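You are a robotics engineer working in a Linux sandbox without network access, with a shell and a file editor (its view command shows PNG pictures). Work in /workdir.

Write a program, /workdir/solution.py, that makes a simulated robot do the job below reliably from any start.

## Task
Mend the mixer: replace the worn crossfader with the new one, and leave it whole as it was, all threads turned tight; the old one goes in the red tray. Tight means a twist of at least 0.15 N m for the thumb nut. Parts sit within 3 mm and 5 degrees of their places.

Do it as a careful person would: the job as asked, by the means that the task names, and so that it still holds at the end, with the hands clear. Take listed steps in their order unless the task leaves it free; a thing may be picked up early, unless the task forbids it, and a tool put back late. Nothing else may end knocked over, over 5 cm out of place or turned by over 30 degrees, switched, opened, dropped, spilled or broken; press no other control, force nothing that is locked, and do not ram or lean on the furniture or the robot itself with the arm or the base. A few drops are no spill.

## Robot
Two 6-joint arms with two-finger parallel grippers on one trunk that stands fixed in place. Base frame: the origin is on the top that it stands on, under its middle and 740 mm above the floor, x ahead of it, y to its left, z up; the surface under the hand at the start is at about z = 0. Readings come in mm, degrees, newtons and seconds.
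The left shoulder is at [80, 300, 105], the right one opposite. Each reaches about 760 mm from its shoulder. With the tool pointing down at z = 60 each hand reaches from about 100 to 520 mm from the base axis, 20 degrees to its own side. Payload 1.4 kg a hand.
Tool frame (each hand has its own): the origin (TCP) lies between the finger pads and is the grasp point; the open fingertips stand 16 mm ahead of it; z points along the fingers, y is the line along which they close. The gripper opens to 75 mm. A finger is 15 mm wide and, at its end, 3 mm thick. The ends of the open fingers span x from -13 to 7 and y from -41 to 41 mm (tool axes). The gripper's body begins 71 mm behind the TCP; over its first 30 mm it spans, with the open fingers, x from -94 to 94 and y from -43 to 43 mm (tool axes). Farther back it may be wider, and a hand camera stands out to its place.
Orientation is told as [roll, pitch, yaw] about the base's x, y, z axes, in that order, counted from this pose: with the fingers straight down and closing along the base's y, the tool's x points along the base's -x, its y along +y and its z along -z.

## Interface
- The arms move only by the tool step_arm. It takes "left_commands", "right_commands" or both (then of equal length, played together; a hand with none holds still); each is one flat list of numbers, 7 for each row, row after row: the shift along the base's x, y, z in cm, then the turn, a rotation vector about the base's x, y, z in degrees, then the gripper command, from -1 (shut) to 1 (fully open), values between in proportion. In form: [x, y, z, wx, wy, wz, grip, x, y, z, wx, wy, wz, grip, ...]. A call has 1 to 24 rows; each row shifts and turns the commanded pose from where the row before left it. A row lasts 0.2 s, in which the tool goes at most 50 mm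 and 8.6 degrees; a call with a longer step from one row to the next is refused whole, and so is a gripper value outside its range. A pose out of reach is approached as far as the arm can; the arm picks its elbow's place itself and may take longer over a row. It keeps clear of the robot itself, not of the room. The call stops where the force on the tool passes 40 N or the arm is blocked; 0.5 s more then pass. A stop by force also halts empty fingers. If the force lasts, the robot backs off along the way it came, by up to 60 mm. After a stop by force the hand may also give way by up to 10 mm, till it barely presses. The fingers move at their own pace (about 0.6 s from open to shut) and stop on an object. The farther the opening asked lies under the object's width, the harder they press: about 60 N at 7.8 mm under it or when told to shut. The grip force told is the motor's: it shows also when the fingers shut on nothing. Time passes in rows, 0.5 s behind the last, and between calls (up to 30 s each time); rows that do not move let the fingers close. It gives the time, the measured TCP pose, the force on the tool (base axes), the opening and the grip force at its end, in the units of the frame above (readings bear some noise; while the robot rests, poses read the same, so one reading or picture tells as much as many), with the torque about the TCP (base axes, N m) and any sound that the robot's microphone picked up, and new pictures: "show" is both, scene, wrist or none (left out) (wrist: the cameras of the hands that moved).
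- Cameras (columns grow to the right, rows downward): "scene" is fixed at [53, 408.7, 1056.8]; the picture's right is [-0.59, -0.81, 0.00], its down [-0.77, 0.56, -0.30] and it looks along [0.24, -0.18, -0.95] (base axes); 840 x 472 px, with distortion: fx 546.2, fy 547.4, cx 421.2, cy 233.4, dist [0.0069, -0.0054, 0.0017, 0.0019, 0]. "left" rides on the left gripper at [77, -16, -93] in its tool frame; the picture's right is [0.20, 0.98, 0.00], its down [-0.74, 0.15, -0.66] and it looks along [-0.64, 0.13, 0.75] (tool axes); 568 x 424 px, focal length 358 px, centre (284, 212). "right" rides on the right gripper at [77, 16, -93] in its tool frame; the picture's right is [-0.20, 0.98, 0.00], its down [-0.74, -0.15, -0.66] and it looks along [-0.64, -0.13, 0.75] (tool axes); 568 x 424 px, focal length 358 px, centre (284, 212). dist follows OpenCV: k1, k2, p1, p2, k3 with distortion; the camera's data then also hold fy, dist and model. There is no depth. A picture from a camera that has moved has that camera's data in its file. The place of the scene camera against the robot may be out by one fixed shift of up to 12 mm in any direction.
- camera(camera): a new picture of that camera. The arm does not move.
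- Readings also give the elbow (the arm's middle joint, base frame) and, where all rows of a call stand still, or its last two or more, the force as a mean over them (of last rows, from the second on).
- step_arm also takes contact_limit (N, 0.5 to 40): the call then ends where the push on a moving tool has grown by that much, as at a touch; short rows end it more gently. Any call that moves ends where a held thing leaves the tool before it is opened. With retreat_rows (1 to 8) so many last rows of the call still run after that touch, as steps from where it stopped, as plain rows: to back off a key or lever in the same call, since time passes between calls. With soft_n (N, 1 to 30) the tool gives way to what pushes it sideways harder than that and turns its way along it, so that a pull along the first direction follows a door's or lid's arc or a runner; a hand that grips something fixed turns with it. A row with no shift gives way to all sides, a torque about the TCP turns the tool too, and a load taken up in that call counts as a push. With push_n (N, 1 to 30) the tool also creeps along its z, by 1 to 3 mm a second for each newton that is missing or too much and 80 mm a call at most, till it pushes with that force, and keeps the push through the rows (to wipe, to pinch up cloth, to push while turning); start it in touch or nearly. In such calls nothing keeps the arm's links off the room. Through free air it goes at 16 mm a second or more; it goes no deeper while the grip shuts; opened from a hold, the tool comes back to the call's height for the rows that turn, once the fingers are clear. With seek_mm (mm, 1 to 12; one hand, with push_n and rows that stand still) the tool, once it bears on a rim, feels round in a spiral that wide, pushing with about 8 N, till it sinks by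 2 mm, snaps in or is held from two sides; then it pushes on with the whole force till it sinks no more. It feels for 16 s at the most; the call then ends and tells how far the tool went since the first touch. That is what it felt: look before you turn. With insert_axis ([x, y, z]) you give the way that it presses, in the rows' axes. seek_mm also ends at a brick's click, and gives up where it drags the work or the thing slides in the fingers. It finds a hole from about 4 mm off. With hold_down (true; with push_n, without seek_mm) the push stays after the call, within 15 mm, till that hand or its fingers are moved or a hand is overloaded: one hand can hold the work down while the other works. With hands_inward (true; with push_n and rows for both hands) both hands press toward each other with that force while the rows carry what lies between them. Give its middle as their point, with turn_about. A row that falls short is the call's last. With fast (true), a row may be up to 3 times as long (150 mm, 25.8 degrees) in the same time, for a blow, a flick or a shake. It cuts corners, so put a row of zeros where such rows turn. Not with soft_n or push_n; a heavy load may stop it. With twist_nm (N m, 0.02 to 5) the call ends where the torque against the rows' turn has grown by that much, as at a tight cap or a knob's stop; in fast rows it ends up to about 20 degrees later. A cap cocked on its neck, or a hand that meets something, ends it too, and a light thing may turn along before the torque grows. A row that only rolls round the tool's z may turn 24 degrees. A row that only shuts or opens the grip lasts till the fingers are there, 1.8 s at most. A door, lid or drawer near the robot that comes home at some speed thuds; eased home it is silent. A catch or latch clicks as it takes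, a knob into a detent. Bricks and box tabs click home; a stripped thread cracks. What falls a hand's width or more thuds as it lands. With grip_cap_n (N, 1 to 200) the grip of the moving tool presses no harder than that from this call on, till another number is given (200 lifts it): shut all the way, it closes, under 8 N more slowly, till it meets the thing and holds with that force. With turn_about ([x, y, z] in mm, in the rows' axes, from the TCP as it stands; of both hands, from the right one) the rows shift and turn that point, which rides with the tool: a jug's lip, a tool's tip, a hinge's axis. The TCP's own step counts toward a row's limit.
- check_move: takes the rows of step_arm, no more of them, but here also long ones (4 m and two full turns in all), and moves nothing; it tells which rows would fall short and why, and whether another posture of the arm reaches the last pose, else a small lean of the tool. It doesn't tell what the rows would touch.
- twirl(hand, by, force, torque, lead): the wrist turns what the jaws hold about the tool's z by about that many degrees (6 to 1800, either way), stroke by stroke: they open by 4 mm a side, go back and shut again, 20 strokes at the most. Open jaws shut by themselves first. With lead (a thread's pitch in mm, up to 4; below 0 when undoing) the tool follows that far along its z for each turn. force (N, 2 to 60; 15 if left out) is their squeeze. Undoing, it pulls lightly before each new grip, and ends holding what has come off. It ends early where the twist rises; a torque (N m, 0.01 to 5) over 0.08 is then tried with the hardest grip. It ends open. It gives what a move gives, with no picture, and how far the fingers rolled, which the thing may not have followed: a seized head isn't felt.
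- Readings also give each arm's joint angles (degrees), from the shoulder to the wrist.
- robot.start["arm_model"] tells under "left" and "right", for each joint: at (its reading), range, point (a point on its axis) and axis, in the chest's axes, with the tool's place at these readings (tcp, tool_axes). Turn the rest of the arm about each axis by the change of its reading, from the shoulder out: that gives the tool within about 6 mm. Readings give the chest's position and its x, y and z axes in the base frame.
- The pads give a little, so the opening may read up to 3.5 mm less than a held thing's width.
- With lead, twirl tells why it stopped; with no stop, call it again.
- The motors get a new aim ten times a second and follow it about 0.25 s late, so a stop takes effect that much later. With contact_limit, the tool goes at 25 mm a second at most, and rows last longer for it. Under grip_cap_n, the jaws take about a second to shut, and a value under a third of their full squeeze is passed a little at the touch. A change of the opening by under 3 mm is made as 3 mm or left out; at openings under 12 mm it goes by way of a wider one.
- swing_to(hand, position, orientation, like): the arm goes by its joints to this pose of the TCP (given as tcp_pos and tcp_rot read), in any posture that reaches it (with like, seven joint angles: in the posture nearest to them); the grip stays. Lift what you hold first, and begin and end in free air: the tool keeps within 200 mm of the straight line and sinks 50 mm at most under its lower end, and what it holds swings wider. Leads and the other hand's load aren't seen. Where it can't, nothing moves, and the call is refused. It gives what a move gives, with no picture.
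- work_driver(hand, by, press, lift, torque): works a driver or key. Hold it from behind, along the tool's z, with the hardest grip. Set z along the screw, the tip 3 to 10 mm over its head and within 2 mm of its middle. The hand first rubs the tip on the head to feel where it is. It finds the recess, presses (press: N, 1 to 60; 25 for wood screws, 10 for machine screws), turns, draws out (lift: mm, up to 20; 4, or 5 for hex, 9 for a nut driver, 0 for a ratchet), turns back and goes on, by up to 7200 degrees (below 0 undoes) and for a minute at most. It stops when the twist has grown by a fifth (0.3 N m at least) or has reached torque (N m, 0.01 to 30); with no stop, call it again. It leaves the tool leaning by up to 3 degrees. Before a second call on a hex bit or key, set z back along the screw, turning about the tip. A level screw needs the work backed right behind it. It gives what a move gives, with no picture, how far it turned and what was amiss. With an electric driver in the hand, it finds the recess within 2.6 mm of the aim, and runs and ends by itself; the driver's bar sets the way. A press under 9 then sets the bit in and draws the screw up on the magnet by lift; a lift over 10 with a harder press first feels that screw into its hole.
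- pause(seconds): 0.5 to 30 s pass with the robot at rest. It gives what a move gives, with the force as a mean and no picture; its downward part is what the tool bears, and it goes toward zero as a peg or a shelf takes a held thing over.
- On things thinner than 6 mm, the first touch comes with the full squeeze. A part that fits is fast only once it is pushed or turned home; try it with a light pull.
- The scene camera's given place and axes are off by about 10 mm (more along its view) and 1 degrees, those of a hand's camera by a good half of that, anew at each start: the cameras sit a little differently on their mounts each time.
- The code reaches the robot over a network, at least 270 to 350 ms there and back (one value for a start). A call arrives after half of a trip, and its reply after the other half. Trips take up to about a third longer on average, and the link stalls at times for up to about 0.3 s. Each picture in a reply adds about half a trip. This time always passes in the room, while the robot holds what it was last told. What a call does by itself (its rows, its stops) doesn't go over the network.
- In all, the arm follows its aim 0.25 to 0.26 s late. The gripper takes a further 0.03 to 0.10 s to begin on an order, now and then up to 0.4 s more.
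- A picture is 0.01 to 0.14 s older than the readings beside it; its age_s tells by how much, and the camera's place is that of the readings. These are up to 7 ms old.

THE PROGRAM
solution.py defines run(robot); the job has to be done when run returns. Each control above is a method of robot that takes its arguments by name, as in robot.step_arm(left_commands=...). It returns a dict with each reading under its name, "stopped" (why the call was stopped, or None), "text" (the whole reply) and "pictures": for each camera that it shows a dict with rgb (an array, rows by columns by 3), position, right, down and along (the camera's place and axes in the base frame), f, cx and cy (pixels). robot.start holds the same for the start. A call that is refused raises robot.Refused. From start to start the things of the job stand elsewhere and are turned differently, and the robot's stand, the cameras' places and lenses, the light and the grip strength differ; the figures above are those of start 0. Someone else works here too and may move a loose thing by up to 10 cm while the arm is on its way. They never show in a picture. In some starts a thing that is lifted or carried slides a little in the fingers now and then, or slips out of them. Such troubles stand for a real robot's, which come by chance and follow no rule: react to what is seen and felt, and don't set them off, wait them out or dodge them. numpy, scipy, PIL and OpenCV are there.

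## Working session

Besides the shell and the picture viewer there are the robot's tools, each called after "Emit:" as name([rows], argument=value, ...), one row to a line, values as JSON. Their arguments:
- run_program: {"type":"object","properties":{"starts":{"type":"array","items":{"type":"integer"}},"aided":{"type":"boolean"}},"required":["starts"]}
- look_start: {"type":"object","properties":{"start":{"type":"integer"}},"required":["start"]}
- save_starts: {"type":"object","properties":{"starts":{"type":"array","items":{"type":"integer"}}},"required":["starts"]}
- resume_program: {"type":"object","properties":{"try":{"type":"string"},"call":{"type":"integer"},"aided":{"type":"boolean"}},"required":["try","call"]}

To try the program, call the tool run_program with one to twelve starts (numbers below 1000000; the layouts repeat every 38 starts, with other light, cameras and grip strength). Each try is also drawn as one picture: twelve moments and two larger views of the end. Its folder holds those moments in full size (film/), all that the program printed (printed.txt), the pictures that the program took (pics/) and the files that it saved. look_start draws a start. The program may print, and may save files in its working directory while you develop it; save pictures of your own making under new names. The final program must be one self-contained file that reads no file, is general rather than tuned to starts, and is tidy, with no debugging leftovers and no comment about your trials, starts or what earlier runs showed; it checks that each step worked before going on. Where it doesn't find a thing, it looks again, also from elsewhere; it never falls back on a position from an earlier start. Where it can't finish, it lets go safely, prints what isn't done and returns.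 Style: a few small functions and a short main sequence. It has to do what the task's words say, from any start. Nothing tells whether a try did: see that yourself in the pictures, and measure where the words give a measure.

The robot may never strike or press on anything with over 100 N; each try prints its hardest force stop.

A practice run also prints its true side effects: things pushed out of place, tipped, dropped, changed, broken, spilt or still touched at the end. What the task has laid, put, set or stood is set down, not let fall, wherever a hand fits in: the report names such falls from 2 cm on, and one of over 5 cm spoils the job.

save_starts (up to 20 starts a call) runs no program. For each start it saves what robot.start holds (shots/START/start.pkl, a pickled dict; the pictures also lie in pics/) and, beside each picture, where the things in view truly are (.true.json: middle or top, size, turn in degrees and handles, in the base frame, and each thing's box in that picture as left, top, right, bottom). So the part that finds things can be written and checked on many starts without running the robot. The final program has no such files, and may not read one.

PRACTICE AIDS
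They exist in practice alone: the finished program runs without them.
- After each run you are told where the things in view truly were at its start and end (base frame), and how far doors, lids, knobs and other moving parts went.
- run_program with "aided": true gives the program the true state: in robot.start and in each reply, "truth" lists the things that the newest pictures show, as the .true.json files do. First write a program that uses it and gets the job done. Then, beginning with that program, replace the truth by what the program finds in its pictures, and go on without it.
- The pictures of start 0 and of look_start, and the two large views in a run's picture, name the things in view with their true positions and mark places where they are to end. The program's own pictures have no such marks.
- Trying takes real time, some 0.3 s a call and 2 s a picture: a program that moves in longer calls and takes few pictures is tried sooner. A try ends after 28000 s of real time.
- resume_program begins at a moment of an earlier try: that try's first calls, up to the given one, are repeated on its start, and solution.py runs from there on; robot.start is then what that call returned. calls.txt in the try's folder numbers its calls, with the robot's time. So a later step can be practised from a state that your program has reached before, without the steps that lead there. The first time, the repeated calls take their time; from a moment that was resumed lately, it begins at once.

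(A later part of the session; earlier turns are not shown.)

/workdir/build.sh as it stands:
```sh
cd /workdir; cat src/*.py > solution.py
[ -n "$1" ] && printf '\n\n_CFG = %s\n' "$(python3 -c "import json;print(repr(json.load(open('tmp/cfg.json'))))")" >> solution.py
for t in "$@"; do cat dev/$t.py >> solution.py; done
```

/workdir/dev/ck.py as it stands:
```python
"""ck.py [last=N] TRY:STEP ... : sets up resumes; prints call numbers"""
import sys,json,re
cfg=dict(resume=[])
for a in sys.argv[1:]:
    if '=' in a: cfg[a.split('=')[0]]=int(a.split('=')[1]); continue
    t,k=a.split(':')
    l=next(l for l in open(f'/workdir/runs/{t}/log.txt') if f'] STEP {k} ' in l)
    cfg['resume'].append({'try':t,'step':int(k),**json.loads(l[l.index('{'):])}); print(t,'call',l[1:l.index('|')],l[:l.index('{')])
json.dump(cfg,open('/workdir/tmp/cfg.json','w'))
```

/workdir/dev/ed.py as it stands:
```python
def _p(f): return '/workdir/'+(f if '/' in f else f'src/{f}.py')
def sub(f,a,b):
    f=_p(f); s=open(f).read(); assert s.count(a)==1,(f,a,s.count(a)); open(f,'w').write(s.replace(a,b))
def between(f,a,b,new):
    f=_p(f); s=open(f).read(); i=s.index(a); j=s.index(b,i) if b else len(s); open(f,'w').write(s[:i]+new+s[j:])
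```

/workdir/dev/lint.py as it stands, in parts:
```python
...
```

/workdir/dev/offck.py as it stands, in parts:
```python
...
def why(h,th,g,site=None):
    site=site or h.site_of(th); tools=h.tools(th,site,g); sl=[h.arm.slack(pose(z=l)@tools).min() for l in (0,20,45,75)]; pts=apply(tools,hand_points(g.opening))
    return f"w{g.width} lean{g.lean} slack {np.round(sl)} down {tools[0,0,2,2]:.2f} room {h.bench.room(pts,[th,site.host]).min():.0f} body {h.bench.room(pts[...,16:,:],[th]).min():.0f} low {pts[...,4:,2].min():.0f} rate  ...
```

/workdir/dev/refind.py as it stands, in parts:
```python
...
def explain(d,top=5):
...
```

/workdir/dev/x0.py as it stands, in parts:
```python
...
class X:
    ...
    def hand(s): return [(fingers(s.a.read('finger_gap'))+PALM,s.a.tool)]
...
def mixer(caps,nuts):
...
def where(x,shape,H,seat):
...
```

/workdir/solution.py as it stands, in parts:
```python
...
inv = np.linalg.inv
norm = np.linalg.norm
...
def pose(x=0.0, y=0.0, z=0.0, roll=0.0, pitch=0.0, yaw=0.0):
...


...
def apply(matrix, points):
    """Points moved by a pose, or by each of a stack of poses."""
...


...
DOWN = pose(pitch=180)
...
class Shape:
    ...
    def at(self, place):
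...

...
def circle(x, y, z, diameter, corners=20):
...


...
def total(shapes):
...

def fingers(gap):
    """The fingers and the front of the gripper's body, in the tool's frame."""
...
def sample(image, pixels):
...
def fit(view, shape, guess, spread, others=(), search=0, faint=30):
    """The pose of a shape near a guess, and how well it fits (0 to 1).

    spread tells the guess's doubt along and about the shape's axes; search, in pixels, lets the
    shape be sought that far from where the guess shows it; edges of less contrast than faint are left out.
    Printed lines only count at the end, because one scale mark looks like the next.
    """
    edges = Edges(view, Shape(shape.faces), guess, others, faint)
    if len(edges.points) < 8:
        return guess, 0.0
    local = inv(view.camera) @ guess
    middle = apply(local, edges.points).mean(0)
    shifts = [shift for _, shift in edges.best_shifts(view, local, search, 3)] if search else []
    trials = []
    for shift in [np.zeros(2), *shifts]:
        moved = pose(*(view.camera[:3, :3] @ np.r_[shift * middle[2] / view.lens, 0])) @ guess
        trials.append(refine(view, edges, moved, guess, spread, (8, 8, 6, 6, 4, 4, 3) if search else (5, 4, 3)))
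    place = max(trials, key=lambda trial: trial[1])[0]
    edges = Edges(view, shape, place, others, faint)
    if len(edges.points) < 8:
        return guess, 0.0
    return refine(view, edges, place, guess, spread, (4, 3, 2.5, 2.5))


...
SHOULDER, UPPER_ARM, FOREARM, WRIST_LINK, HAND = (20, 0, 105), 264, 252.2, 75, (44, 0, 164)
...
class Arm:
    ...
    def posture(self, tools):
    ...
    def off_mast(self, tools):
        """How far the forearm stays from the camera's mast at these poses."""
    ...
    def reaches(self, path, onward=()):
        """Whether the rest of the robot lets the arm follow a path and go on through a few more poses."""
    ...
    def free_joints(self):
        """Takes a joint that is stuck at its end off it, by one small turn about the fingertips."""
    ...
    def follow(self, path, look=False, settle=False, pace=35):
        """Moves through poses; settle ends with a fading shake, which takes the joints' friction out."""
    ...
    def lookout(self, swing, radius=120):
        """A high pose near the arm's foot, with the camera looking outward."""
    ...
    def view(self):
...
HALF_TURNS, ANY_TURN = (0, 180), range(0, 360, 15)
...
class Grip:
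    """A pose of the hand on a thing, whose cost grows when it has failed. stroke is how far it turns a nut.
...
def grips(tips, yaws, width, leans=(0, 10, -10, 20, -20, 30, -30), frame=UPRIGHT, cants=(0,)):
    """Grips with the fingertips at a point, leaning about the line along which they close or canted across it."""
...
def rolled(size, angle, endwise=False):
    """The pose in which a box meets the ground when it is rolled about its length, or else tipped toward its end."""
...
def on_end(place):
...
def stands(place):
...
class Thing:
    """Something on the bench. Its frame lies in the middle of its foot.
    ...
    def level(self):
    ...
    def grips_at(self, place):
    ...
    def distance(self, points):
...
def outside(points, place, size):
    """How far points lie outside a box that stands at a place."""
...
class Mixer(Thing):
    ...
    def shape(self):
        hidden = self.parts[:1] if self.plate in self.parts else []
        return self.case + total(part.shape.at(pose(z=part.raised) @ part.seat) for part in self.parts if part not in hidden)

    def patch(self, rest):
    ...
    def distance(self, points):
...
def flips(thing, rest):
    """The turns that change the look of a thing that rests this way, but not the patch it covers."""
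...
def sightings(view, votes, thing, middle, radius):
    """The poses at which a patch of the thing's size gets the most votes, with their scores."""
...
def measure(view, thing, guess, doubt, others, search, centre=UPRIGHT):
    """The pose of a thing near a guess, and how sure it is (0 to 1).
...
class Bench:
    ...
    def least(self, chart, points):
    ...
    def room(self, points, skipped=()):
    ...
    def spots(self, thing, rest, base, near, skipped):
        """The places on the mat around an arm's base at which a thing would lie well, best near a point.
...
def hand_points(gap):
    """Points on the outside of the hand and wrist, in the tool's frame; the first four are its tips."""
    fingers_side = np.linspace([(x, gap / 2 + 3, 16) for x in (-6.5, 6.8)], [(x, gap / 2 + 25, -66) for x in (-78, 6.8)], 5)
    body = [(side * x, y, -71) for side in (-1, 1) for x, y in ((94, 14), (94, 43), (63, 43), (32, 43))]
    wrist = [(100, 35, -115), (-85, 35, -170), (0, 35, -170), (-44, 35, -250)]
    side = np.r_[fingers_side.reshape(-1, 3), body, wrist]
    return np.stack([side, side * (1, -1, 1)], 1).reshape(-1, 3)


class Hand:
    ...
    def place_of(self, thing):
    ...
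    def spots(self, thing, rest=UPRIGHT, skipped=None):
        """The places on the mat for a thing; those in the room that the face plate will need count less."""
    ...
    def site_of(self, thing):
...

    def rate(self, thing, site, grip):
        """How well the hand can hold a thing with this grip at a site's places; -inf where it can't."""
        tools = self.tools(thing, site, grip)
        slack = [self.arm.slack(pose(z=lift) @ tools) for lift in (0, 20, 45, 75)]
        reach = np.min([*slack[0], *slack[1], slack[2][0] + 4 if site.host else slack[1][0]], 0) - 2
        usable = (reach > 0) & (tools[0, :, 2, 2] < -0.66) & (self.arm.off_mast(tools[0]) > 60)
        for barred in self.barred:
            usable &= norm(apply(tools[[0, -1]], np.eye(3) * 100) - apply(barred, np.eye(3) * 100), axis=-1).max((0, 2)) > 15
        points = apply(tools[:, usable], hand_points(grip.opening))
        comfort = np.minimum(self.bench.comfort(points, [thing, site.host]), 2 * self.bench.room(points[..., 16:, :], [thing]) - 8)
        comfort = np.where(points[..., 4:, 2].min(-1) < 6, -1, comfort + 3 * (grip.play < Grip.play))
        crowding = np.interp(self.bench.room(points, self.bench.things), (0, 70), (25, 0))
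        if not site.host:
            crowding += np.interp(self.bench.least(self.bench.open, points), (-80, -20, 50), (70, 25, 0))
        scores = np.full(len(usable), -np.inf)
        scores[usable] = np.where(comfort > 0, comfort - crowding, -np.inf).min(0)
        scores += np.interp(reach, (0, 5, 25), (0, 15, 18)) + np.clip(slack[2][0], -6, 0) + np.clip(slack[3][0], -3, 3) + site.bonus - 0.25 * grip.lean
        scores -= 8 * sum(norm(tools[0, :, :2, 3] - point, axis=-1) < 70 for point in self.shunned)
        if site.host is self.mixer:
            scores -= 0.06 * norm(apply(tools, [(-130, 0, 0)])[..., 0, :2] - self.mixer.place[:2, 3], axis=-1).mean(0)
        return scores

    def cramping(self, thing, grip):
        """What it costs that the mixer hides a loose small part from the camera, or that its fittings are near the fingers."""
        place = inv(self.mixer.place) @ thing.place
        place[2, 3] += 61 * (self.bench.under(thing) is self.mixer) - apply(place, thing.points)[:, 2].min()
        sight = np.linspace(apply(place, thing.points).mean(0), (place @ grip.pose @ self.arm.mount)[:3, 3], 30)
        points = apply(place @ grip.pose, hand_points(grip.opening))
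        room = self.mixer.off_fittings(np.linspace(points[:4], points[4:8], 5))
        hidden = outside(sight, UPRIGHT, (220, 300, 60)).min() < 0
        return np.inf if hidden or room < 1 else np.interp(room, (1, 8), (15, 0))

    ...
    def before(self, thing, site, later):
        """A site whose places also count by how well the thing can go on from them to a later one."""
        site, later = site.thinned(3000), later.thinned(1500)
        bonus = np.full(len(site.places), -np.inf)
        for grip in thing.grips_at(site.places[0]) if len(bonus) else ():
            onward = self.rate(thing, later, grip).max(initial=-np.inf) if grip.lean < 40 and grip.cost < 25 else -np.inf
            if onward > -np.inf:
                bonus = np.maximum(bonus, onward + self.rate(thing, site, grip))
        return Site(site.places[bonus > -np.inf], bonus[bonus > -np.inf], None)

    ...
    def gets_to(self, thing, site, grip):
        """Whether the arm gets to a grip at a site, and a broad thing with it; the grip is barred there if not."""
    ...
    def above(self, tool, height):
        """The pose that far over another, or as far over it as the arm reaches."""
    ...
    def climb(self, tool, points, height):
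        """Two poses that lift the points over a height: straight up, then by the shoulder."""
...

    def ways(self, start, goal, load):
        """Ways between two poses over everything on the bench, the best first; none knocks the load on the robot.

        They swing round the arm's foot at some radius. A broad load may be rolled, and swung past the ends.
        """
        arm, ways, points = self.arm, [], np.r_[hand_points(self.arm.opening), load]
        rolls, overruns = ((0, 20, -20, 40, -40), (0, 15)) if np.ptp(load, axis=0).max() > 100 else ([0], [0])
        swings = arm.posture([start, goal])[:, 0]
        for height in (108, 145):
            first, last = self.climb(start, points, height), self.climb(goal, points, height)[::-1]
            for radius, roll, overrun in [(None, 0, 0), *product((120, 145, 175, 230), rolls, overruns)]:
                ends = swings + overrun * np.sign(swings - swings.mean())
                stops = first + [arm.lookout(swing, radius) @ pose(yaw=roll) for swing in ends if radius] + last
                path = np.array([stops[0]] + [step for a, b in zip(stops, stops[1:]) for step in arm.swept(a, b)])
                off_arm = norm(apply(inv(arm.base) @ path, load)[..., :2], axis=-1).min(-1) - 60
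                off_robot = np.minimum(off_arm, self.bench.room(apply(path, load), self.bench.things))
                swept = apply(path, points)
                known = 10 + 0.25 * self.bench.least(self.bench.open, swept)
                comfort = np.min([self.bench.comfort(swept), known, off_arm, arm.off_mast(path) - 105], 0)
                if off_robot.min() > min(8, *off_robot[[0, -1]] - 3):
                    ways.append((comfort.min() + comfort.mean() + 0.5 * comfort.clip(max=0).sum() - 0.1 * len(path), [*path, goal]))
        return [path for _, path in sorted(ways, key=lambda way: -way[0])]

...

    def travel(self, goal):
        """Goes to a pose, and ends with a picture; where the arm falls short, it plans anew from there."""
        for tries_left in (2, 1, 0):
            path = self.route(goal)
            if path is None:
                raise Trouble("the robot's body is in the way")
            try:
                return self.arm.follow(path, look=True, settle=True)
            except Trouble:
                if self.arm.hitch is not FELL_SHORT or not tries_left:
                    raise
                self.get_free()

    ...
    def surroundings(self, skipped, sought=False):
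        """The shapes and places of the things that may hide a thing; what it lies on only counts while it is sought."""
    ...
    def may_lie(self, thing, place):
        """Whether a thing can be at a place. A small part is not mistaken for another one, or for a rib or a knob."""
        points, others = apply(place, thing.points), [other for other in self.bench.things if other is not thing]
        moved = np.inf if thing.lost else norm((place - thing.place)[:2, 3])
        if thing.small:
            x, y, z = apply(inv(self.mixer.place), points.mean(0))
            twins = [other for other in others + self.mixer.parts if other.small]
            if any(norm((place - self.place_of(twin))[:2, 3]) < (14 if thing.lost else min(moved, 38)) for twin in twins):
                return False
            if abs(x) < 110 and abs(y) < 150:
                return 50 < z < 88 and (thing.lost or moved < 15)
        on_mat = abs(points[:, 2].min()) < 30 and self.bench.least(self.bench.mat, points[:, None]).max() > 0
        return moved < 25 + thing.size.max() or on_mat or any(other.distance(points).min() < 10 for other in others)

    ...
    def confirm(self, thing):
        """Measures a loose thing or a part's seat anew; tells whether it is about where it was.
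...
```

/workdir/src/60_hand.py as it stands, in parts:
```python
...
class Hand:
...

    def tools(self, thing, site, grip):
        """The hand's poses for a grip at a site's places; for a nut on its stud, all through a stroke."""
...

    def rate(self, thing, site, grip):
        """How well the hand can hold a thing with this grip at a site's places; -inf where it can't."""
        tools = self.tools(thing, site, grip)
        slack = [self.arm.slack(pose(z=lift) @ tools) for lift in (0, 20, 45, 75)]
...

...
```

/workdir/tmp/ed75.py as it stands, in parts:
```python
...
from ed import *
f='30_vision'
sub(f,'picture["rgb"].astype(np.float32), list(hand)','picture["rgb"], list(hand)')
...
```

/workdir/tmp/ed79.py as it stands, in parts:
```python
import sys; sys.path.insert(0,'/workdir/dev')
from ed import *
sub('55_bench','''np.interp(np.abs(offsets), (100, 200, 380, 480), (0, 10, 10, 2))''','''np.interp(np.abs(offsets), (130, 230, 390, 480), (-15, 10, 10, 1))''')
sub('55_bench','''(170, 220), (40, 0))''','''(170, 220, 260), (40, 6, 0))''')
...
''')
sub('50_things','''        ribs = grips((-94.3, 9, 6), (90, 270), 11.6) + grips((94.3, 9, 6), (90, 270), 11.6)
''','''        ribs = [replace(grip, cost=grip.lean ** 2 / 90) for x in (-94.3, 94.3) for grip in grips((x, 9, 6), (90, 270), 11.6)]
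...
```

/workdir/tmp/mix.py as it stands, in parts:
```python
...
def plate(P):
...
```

```bash
cd /workdir && sed -i 's/def tools(self, thing, site, grip)/def tools(self, site, grip)/; s/self\.tools(thing, site, grip)/self.tools(site, grip)/' src/60_hand.py && sed -i 's/h\.tools(th,site,g)/h.tools(site,g)/' dev/offck.py && awk 'length>120 {print FILENAME":"FNR":"$0}' src/*.py | sed 's/^src\///; s/_[a-z]*\.py//'
```

```text
30:102:        hidden = cv2.dilate(((owner >= 0) & (beside | (owner < len(self.hand)) | alike)).astype(np.uint8), np.ones((5, 5)))
30:245:        rise = np.einsum("nkc,nc->nk", sample(soft, spots + across) - sample(soft, spots - across), self.contrast[chosen])
40:46:        elbow = np.arccos(np.clip((far ** 2 + high ** 2 - UPPER_ARM ** 2 - FOREARM ** 2) / (2 * UPPER_ARM * FOREARM), -1, 1))
40:164:        trials = [fit(mean, fingers(75), pose(4 * k, 0, -5 * k), (5, 5, 5, 0.3, 0.3, 0.3), search=30) for k in (-1, 0, 1)]
50:30:    return [Grip(frame @ pose(*tips, cant, 0, yaw) @ pose(pitch=lean) @ pose(z=16) @ DOWN, width, abs(lean) + 3 * abs(cant))
50:135:    ways = grips((0, 0, 5), (0, 180), 13.5) + [replace(grip, cost=0.5 * grip.lean) for grip in grips((0, 0, 5), (90, 270), 23.4)]
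50:142:    ways = [replace(grip, stroke=stroke, cost=cost) for stroke, cost in ((135, 0), (75, 25)) for grip in grips((0, 0, 6), ANY_TURN, 23.4)]
50:170:        ribs = [replace(grip, cost=grip.lean ** 2 / 90) for x in (-94.3, 94.3) for grip in grips((x, 9, 6), (90, 270), 11.6)]
50:182:        return self.case + total(part.shape.at(pose(z=part.raised) @ part.seat) for part in self.parts if part not in hidden)
50:216:    """1 where a thing's faces are blank in the picture, less where a stripe, slot or hole shows that the pose does not explain."""
50:223:    """1 where a small part explains a patch of its tint that nothing else does, and all around it looks as it should."""
50:248:            inside, around = (cv2.boxFilter(grid, -1, box.tolist(), None, (-1, -1), False, cv2.BORDER_CONSTANT) for box in (inner, outer))
50:275:        trials.append((place @ inv(centre), weight * quality * merit(view, shape, place, others, 0.75 if thing.small else 0.4)))
50:293:    tipped = [spot @ pose(yaw=flip) @ rest for rest in thing.likely_rests for flip in flips(thing, rest) if flip or rest is not thing.rest]
50:305:        found += [(score, place, view) for middle in middles for score, place in sightings(view, votes, thing, middle, radius)]
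55:22:    return [Thing("foot", (80, 80, 135), place=arm.base), *mast, Thing("arm", (260, 120, 600), place=other.base @ pose(70))]
55:37:            weight = 1 / (1 + (norm(self.cells[..., :2] - view.camera[:2, 3], axis=-1) / 250) ** 4) if view.hand else 0.04
55:56:        return np.min([thing.distance(points).min(-1) for thing in self.things + self.fixtures if thing not in skipped], 0)
55:61:        return np.minimum(room, 5) + np.clip(room - 5, 0, 20) * 0.5 * (1 + np.clip(self.least(self.open, points) / 30, -1, 1))
55:66:        hosts = [other for other in self.things if other is not thing and not other.small and other.size[1] >= thing.size[1]]
55:83:        handy = np.interp(np.abs(offsets), (130, 230, 390, 480), (-35, 10, 10, 1)) - np.interp(swings, (50, 180), (0, 25))
60:11:    fingers_side = np.linspace([(x, gap / 2 + 3, 16) for x in (-6.5, 6.8)], [(x, gap / 2 + 25, -66) for x in (-78, 6.8)], 5)
60:40:            site.bonus[:] -= np.interp(outside(apply(site.places, thing.points), kept[1], plate.size).min(-1), (15, 25, 50), (120, 40, 0))
60:63:            usable &= norm(apply(tools[[0, -1]], np.eye(3) * 100) - apply(barred, np.eye(3) * 100), axis=-1).max((0, 2)) > 15
60:65:        comfort = np.minimum(self.bench.comfort(points, [thing, site.host]), 2 * self.bench.room(points[..., 16:, :], [thing]) - 8)
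60:72:        scores += np.interp(reach, (0, 5, 25), (0, 15, 18)) + np.clip(slack[2][0], -6, 0) + np.clip(slack[3][0], -3, 3) + site.bonus - 0.25 * grip.lean
60:79:        """What it costs that the mixer hides a loose small part from the camera, or that its fittings are near the fingers."""
60:91:        return score - self.cramping(thing, grip) if score > -np.inf and thing.small and thing in self.bench.things else score
60:98:            onward = self.rate(thing, later, grip).max(initial=-np.inf) if grip.lean < 40 and grip.cost < 25 else -np.inf
60:132:            if (thing is self.held or self.gets_to(thing, self.site_of(thing), grip)) and self.gets_to(thing, goal, grip):
60:175:                    ways.append((comfort.min() + comfort.mean() + 0.5 * comfort.clip(max=0).sum() - 0.1 * len(path), [*path, goal]))
60:181:        return next((path for path in self.ways(self.arm.tool, goal, load)[:12] if self.arm.reaches(path, onward)), None)
60:188:        options = [here] + [tool for ring in rings for tool in sorted(ring, key=lambda tool: -self.bench.room(apply(tool, points)))]
60:189:        free = next((tool for tool in options if self.arm.slack(tool) > 0 and self.arm.reaches([tool], [self.above(tool, 100)])), here)
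60:221:        """Measures a loose thing, or the mixer around a part's seat, close to where it was; a small thing keeps its level."""
60:224:        place, score = measure(self.arm.view(), subject, subject.place, doubt, self.surroundings(subject), scope[1], centre)
60:236:            if any(norm((place - self.place_of(twin))[:2, 3]) < (14 if thing.lost else min(moved, 38)) for twin in twins):
60:244:        """The score that a sighting needs. A lost part has to show clearly at first, most of all on the glossy mixer."""
60:269:                thing.place = min((place @ pose(yaw=turn) for turn in turns), key=lambda new: norm(new[:3, :3] - old[:3, :3]))
60:280:        around = [(np.degrees(aside / radius), radius - nearer) for nearer, aside in ((110, 0), (170, 60), (170, -60), (50, 70), (50, -70))]
60:281:        for turn, reach in around + [(side * turn, reach) for side in (1, -1) for turn in (30, 65, 100) for reach in (120, 270)]:
60:422:            if not site.host or self.held is self.mixer.plate or self.confirm(self.held if site.host is self.mixer else site.host):
70:18:    goal, rest = hand.spots(thing, rolled(thing.size, 0 if stands(thing.place) else thing.short, on_end(thing.place))), thing.rest
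70:189:    """Presses a part home, after a new grip has let it settle straight; a push ends where the hand slides on past it."""
70:214:        hand.arm.follow([hand.mixer.place @ plate.seat @ pose(z=plate.entry) @ grip.pose], look=True, settle=True, pace=12)
```

```bash
cd /workdir && cp -r src tmp/src_ctx15b && cat > tmp/ed80.py <<'E'
import sys; sys.path.insert(0,'/workdir/dev')
from ed import *
F='30_vision'
sub(F,'''        hidden = cv2.dilate(((owner >= 0) & (beside | (owner < len(self.hand)) | alike)).astype(np.uint8), np.ones((5, 5)))
''','''        in_the_way = (owner >= 0) & (beside | (owner < len(self.hand)) | alike)
        hidden = cv2.dilate(in_the_way.astype(np.uint8), np.ones((5, 5)))
''')
sub(F,'''        rise = np.einsum("nkc,nc->nk", sample(soft, spots + across) - sample(soft, spots - across), self.contrast[chosen])
''','''        change = sample(soft, spots + across) - sample(soft, spots - across)
        rise = np.einsum("nkc,nc->nk", change, self.contrast[chosen])
''')
F='40_arm'
sub(F,'''        elbow = np.arccos(np.clip((far ** 2 + high ** 2 - UPPER_ARM ** 2 - FOREARM ** 2) / (2 * UPPER_ARM * FOREARM), -1, 1))
''','''        stretch = (far ** 2 + high ** 2 - UPPER_ARM ** 2 - FOREARM ** 2) / (2 * UPPER_ARM * FOREARM)
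        elbow = np.arccos(np.clip(stretch, -1, 1))
''')
sub(F,'''        trials = [fit(mean, fingers(75), pose(4 * k, 0, -5 * k), (5, 5, 5, 0.3, 0.3, 0.3), search=30) for k in (-1, 0, 1)]
''','''        spread = (5, 5, 5, 0.3, 0.3, 0.3)
        trials = [fit(mean, fingers(75), pose(4 * k, 0, -5 * k), spread, search=30) for k in (-1, 0, 1)]
''')
F='50_things'
sub(F,'''    return [Grip(frame @ pose(*tips, cant, 0, yaw) @ pose(pitch=lean) @ pose(z=16) @ DOWN, width, abs(lean) + 3 * abs(cant))
''','''    tool = pose(z=16) @ DOWN
    return [Grip(frame @ pose(*tips, cant, 0, yaw) @ pose(pitch=lean) @ tool, width, abs(lean) + 3 * abs(cant))
''')
sub(F,'''    ways = grips((0, 0, 5), (0, 180), 13.5) + [replace(grip, cost=0.5 * grip.lean) for grip in grips((0, 0, 5), (90, 270), 23.4)]
''','''    """Held by its ends, a cap can tilt in a leaning hand, so such grips cost more."""
    ways = grips((0, 0, 5), (0, 180), 13.5)
    ways += [replace(grip, cost=0.5 * grip.lean) for grip in grips((0, 0, 5), (90, 270), 23.4)]
''')
sub(F,'''    ways = [replace(grip, stroke=stroke, cost=cost) for stroke, cost in ((135, 0), (75, 25)) for grip in grips((0, 0, 6), ANY_TURN, 23.4)]
''','''    ways = [replace(grip, stroke=stroke, cost=cost)
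            for stroke, cost in ((135, 0), (75, 25)) for grip in grips((0, 0, 6), ANY_TURN, 23.4)]
''')
sub(F,'''        ribs = [replace(grip, cost=grip.lean ** 2 / 90) for x in (-94.3, 94.3) for grip in grips((x, 9, 6), (90, 270), 11.6)]
''','''        ribs = [replace(grip, cost=grip.lean ** 2 / 90)
                for x in (-94.3, 94.3) for grip in grips((x, 9, 6), (90, 270), 11.6)]
''')
sub(F,'''        hidden = self.parts[:1] if self.plate in self.parts else []
        return self.case + total(part.shape.at(pose(z=part.raised) @ part.seat) for part in self.parts if part not in hidden)
''','''        shown = self.parts[1:] if self.plate in self.parts else self.parts
        return self.case + total(part.shape.at(pose(z=part.raised) @ part.seat) for part in shown)
''')
sub(F,'''    """1 where a thing's faces are blank in the picture, less where a stripe, slot or hole shows that the pose does not explain."""''',
'''    """1 where a thing's plain faces look plain; less where a stripe, slot or hole shows on them."""''')
sub(F,'''    """1 where a small part explains a patch of its tint that nothing else does, and all around it looks as it should."""''',
'''    """1 where only a small part explains a patch of its tint, and all around it looks as it should."""''')
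sub(F,'''            inside, around = (cv2.boxFilter(grid, -1, box.tolist(), None, (-1, -1), False, cv2.BORDER_CONSTANT) for box in (inner, outer))
''','''            inside, around = (cv2.boxFilter(grid, -1, box.tolist(), normalize=False, borderType=cv2.BORDER_CONSTANT)
                              for box in (inner, outer))
''')
sub(F,'''    trials = []
    for tone, weight in thing.tones.items():''','''    trials, shine = [], 0.75 if thing.small else 0.4
    for tone, weight in thing.tones.items():''')
sub(F,'''others, 0.75 if thing.small else 0.4)))''','''others, shine)))''')
sub(F,'''    tipped = [spot @ pose(yaw=flip) @ rest for rest in thing.likely_rests for flip in flips(thing, rest) if flip or rest is not thing.rest]
''','''    tipped = [spot @ pose(yaw=flip) @ rest
              for rest in thing.likely_rests for flip in flips(thing, rest) if flip or rest is not thing.rest]
''')
sub(F,'''        found += [(score, place, view) for middle in middles for score, place in sightings(view, votes, thing, middle, radius)]
''','''        for middle in middles:
            found += [(score, place, view) for score, place in sightings(view, votes, thing, middle, radius)]
''')
F='55_bench'
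sub(F,'''    return [Thing("foot", (80, 80, 135), place=arm.base), *mast, Thing("arm", (260, 120, 600), place=other.base @ pose(70))]
''','''    foot = Thing("foot", (80, 80, 135), place=arm.base)
    return [foot, *mast, Thing("arm", (260, 120, 600), place=other.base @ pose(70))]
''')
sub(F,'''            weight = 1 / (1 + (norm(self.cells[..., :2] - view.camera[:2, 3], axis=-1) / 250) ** 4) if view.hand else 0.04
''','''            away = norm(self.cells[..., :2] - view.camera[:2, 3], axis=-1)
            weight = 1 / (1 + (away / 250) ** 4) if view.hand else 0.04
''')
sub(F,'''        return np.min([thing.distance(points).min(-1) for thing in self.things + self.fixtures if thing not in skipped], 0)
''','''        things = [thing for thing in self.things + self.fixtures if thing not in skipped]
        return np.min([thing.distance(points).min(-1) for thing in things], 0)
''')
sub(F,'''        return np.minimum(room, 5) + np.clip(room - 5, 0, 20) * 0.5 * (1 + np.clip(self.least(self.open, points) / 30, -1, 1))
''','''        trust = np.interp(self.least(self.open, points), (-30, 30), (0, 1))
        return np.minimum(room, 5) + np.clip(room - 5, 0, 20) * trust
''')
sub(F,'''        hosts = [other for other in self.things if other is not thing and not other.small and other.size[1] >= thing.size[1]]
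''','''        hosts = [other for other in self.things
                 if other is not thing and not other.small and other.size[1] >= thing.size[1]]
''')
sub(F,'''(-35, 10, 10, 1)) - np.interp(swings, (50, 180), (0, 25))
''','''(-35, 10, 10, 1))
        handy -= np.interp(swings, (50, 180), (0, 25))
''')
F='60_hand'
sub(F,'''    fingers_side = np.linspace([(x, gap / 2 + 3, 16) for x in (-6.5, 6.8)], [(x, gap / 2 + 25, -66) for x in (-78, 6.8)], 5)
''','''    tips, roots = [(x, gap / 2 + 3, 16) for x in (-6.5, 6.8)], [(x, gap / 2 + 25, -66) for x in (-78, 6.8)]
''')
sub(F,'''np.r_[fingers_side.reshape(-1, 3), body, wrist]''','''np.r_[np.linspace(tips, roots, 5).reshape(-1, 3), body, wrist]''')
sub(F,'''            site.bonus[:] -= np.interp(outside(apply(site.places, thing.points), kept[1], plate.size).min(-1), (15, 25, 50), (120, 40, 0))
''','''            off_plate = outside(apply(site.places, thing.points), kept[1], plate.size).min(-1)
            site.bonus[:] -= np.interp(off_plate, (15, 25, 50), (120, 40, 0))
''')
between(F,'''    def rate(self''','''    def cramping(''','''    def reach(self, tools, site):
        """How well the arm reaches the poses of a grip, and rises from them; -inf where it can't."""
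        slack = [self.arm.slack(pose(z=lift) @ tools) for lift in (0, 20, 45, 75)]
        spare = np.min([*slack[0], *slack[1], slack[2][0] + 4 if site.host else slack[1][0]], 0) - 2
        usable = (spare > 0) & (tools[0, :, 2, 2] < -0.66) & (self.arm.off_mast(tools[0]) > 60)
        for barred in self.barred:
            apart = apply(tools[[0, -1]], np.eye(3) * 100) - apply(barred, np.eye(3) * 100)
            usable &= norm(apart, axis=-1).max((0, 2)) > 15
        scores = np.interp(spare, (0, 5, 25), (0, 15, 18)) + np.clip(slack[2][0], -6, 0) + np.clip(slack[3][0], -3, 3)
        return np.where(usable, scores, -np.inf)

    def clearance(self, thing, site, grip, tools):
        """How well the open hand keeps off all else at the poses of a grip; -inf where it may touch."""
        bench, points = self.bench, apply(tools, hand_points(grip.opening))
        body_room = bench.room(points[..., 16:, :], [thing])
        comfort = np.minimum(bench.comfort(points, [thing, site.host]), 2 * body_room - 8)
        comfort = np.where(points[..., 4:, 2].min(-1) < 6, -1, comfort + 3 * (grip.play < Grip.play))
        crowding = np.interp(bench.room(points, bench.things), (0, 70), (25, 0))
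        if not site.host:
            crowding += np.interp(bench.least(bench.open, points), (-80, -20, 50), (70, 25, 0))
        return np.where(comfort > 0, comfort - crowding, -np.inf).min(0)

    def rate(self, thing, site, grip):
        """How well the hand can hold a thing with this grip at a site's places; -inf where it can't."""
        tools = self.tools(site, grip)
        scores = self.reach(tools, site) + site.bonus - 0.25 * grip.lean
        usable = scores > -np.inf
        scores[usable] += self.clearance(thing, site, grip, tools[:, usable])
        scores -= 8 * sum(norm(tools[0, :, :2, 3] - point, axis=-1) < 70 for point in self.shunned)
        if site.host is self.mixer:
            in_sight = apply(tools, [(-130, 0, 0)])[..., 0, :2]
            scores -= 0.06 * norm(in_sight - self.mixer.place[:2, 3], axis=-1).mean(0)
        return scores

''')
sub(F,'''        """What it costs that the mixer hides a loose small part from the camera, or that its fittings are near the fingers."""''',
'''        """What it costs that the mixer hides a loose small part, or that its fittings are near the fingers."""''')
sub(F,'''        return score - self.cramping(thing, grip) if score > -np.inf and thing.small and thing in self.bench.things else score
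''','''        if score > -np.inf and thing.small and thing in self.bench.things:
            score -= self.cramping(thing, grip)
        return score
''')
sub(F,'''        for grip in thing.grips_at(site.places[0]) if len(bonus) else ():
            onward = self.rate(thing, later, grip).max(initial=-np.inf) if grip.lean < 40 and grip.cost < 25 else -np.inf
''','''        ways = thing.grips_at(site.places[0]) if len(bonus) else ()
        for grip in (grip for grip in ways if grip.lean < 40 and grip.cost < 25):
            onward = self.rate(thing, later, grip).max(initial=-np.inf)
''')
sub(F,'''            if (thing is self.held or self.gets_to(thing, self.site_of(thing), grip)) and self.gets_to(thing, goal, grip):
''','''            stops = [goal] if thing is self.held else [self.site_of(thing), goal]
            if all(self.gets_to(thing, stop, grip) for stop in stops):
''')
between(F,'''    def ways(self''','''    def travel(''','''    def safety(self, path, points, load):
        """How well the points of the hand and its load keep clear on a path; -inf if the load knocks on the robot."""
        arm, bench, swept = self.arm, self.bench, apply(path, points)
        off_arm = norm(apply(inv(arm.base) @ path, load)[..., :2], axis=-1).min(-1) - 60
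        off_robot = np.minimum(off_arm, bench.room(apply(path, load), bench.things))
        if off_robot.min() <= min(8, *off_robot[[0, -1]] - 3):
            return -np.inf
        known = 10 + 0.25 * bench.least(bench.open, swept)
        comfort = np.min([bench.comfort(swept), known, off_arm, arm.off_mast(path) - 105], 0)
        return comfort.min() + comfort.mean() + 0.5 * comfort.clip(max=0).sum()

    def ways(self, start, goal, load):
        """Ways between two poses over everything on the bench, the best first.

        They swing round the arm's foot at some radius. A broad load may be rolled, and swung past the ends.
        """
        arm, ways, points = self.arm, [], np.r_[hand_points(self.arm.opening), load]
        rolls, overruns = ((0, 20, -20, 40, -40), (0, 15)) if np.ptp(load, axis=0).max() > 100 else ([0], [0])
        swings = arm.posture([start, goal])[:, 0]
        for height in (108, 145):
            first, last = self.climb(start, points, height), self.climb(goal, points, height)[::-1]
            for radius, roll, overrun in [(None, 0, 0), *product((120, 145, 175, 230), rolls, overruns)]:
                ends = swings + overrun * np.sign(swings - swings.mean())
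                stops = first + [arm.lookout(swing, radius) @ pose(yaw=roll) for swing in ends if radius] + last
                path = np.array([stops[0]] + [step for a, b in zip(stops, stops[1:]) for step in arm.swept(a, b)])
                ways.append((self.safety(path, points, load) - 0.1 * len(path), [*path, goal]))
        return [path for score, path in sorted(ways, key=lambda way: -way[0]) if score > -np.inf]

    def route(self, goal, onward=()):
        """The best way to a pose that the robot's body allows, or None."""
        load = apply(self.in_hand, self.held.points) if self.held else np.zeros((1, 3))
        paths = self.ways(self.arm.tool, goal, load)[:12]
        return next((path for path in paths if self.arm.reaches(path, onward)), None)

    def get_free(self):
        """Takes a joint off its end, and the hand so far off the robot's body that it can rise."""
        arm = self.arm
        arm.free_joints()
        options, points = [arm.tool], hand_points(arm.opening)
        for across in (30, 60, 90):
            ring = [pose(*shift) @ arm.tool for shift in circle(0, 0, 8, across, 8)]
            options += sorted(ring, key=lambda tool: -self.bench.room(apply(tool, points)))
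        free = (tool for tool in options if arm.slack(tool) > 0 and arm.reaches([tool], [self.above(tool, 100)]))
        goal = next(free, options[0])
        if goal is not options[0]:
            arm.follow([goal], pace=8)

''')
sub(F,'''        """Measures a loose thing, or the mixer around a part's seat, close to where it was; a small thing keeps its level."""''',
'''        """Measures a loose thing, or the mixer at a part's seat, near where it was; a small one keeps its level."""''')
sub(F,'''        place, score = measure(self.arm.view(), subject, subject.place, doubt, self.surroundings(subject), scope[1], centre)
''','''        view, others = self.arm.view(), self.surroundings(subject)
        place, score = measure(view, subject, subject.place, doubt, others, scope[1], centre)
''')
sub(F,'''            twins = [other for other in others + self.mixer.parts if other.small]
            if any(norm((place - self.place_of(twin))[:2, 3]) < (14 if thing.lost else min(moved, 38)) for twin in twins):
''','''            twins = [self.place_of(other) for other in others + self.mixer.parts if other.small]
            if any(norm((place - twin)[:2, 3]) < (14 if thing.lost else min(moved, 38)) for twin in twins):
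''')
sub(F,'''        """The score that a sighting needs. A lost part has to show clearly at first, most of all on the glossy mixer."""''',
'''        """The score that a sighting needs. A lost part has to show clearly at first, most of all on the mixer."""''')
sub(F,'''                thing.place = min((place @ pose(yaw=turn) for turn in turns), key=lambda new: norm(new[:3, :3] - old[:3, :3]))
''','''                alike = [place @ pose(yaw=turn) for turn in turns]
                thing.place = min(alike, key=lambda new: norm(new[:3, :3] - old[:3, :3]))
''')
sub(F,'''        around = [(np.degrees(aside / radius), radius - nearer) for nearer, aside in ((110, 0), (170, 60), (170, -60), (50, 70), (50, -70))]
        for turn, reach in around + [(side * turn, reach) for side in (1, -1) for turn in (30, 65, 100) for reach in (120, 270)]:
''','''        shifts = (110, 0), (170, 60), (170, -60), (50, 70), (50, -70)
        around = [(np.degrees(aside / radius), radius - nearer) for nearer, aside in shifts]
        for turn, reach in [*around, *product((30, 65, 100, -30, -65, -100), (120, 270))]:
''')
sub(F,'''            if not site.host or self.held is self.mixer.plate or self.confirm(self.held if site.host is self.mixer else site.host):
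''','''            target = self.held if site.host is self.mixer else site.host
            if target in (None, self.mixer.plate) or self.confirm(target):
''')
F='70_job'
sub(F,'''    goal, rest = hand.spots(thing, rolled(thing.size, 0 if stands(thing.place) else thing.short, on_end(thing.place))), thing.rest
''','''    rest, roll = thing.rest, 0 if stands(thing.place) else thing.short
    goal = hand.spots(thing, rolled(thing.size, roll, on_end(thing.place)))
''')
sub(F,'''    """Presses a part home, after a new grip has let it settle straight; a push ends where the hand slides on past it."""''',
'''    """Presses a part home, after a new grip has let it settle straight; a push ends where the hand sinks past it."""''')
sub(F,'''        hand.arm.follow([hand.mixer.place @ plate.seat @ pose(z=plate.entry) @ grip.pose], look=True, settle=True, pace=12)
''','''        over_seat = hand.mixer.place @ plate.seat @ pose(z=plate.entry)
        hand.arm.follow([over_seat @ grip.pose], look=True, settle=True, pace=12)
''')
E
python3 tmp/ed80.py && sh build.sh && python3 dev/lint.py && awk 'length>120' solution.py; python3 tmp/m8.py 047_start259 047_start215
```

```text
used once: ['numpy', '__add__']
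long render 26
unused in patch {'rest'}
2005 lines; {100: 188, 110: 75, 120: 0, 130: 0, 140: 0}
[]
047_start215 94 r30>[ 538 -423] left c 0 right  20 red ca 0 left n 20/135 right  10/135 face p 0 margin 49/35
047_start259 111 r65>[-288  128] l30>[-157  199] left c 10 right  0 red ca 0 left n 10/135 right  10/135 face p 0 margin 36/30
```

```bash
cd /workdir
rm -rf runs/047_*/pics runs/046_*/fits runs/046_*/finds; du -sh runs; python3 dev/ck.py cap=4800 && sh build.sh rec
```

```text
3.3G	runs
```

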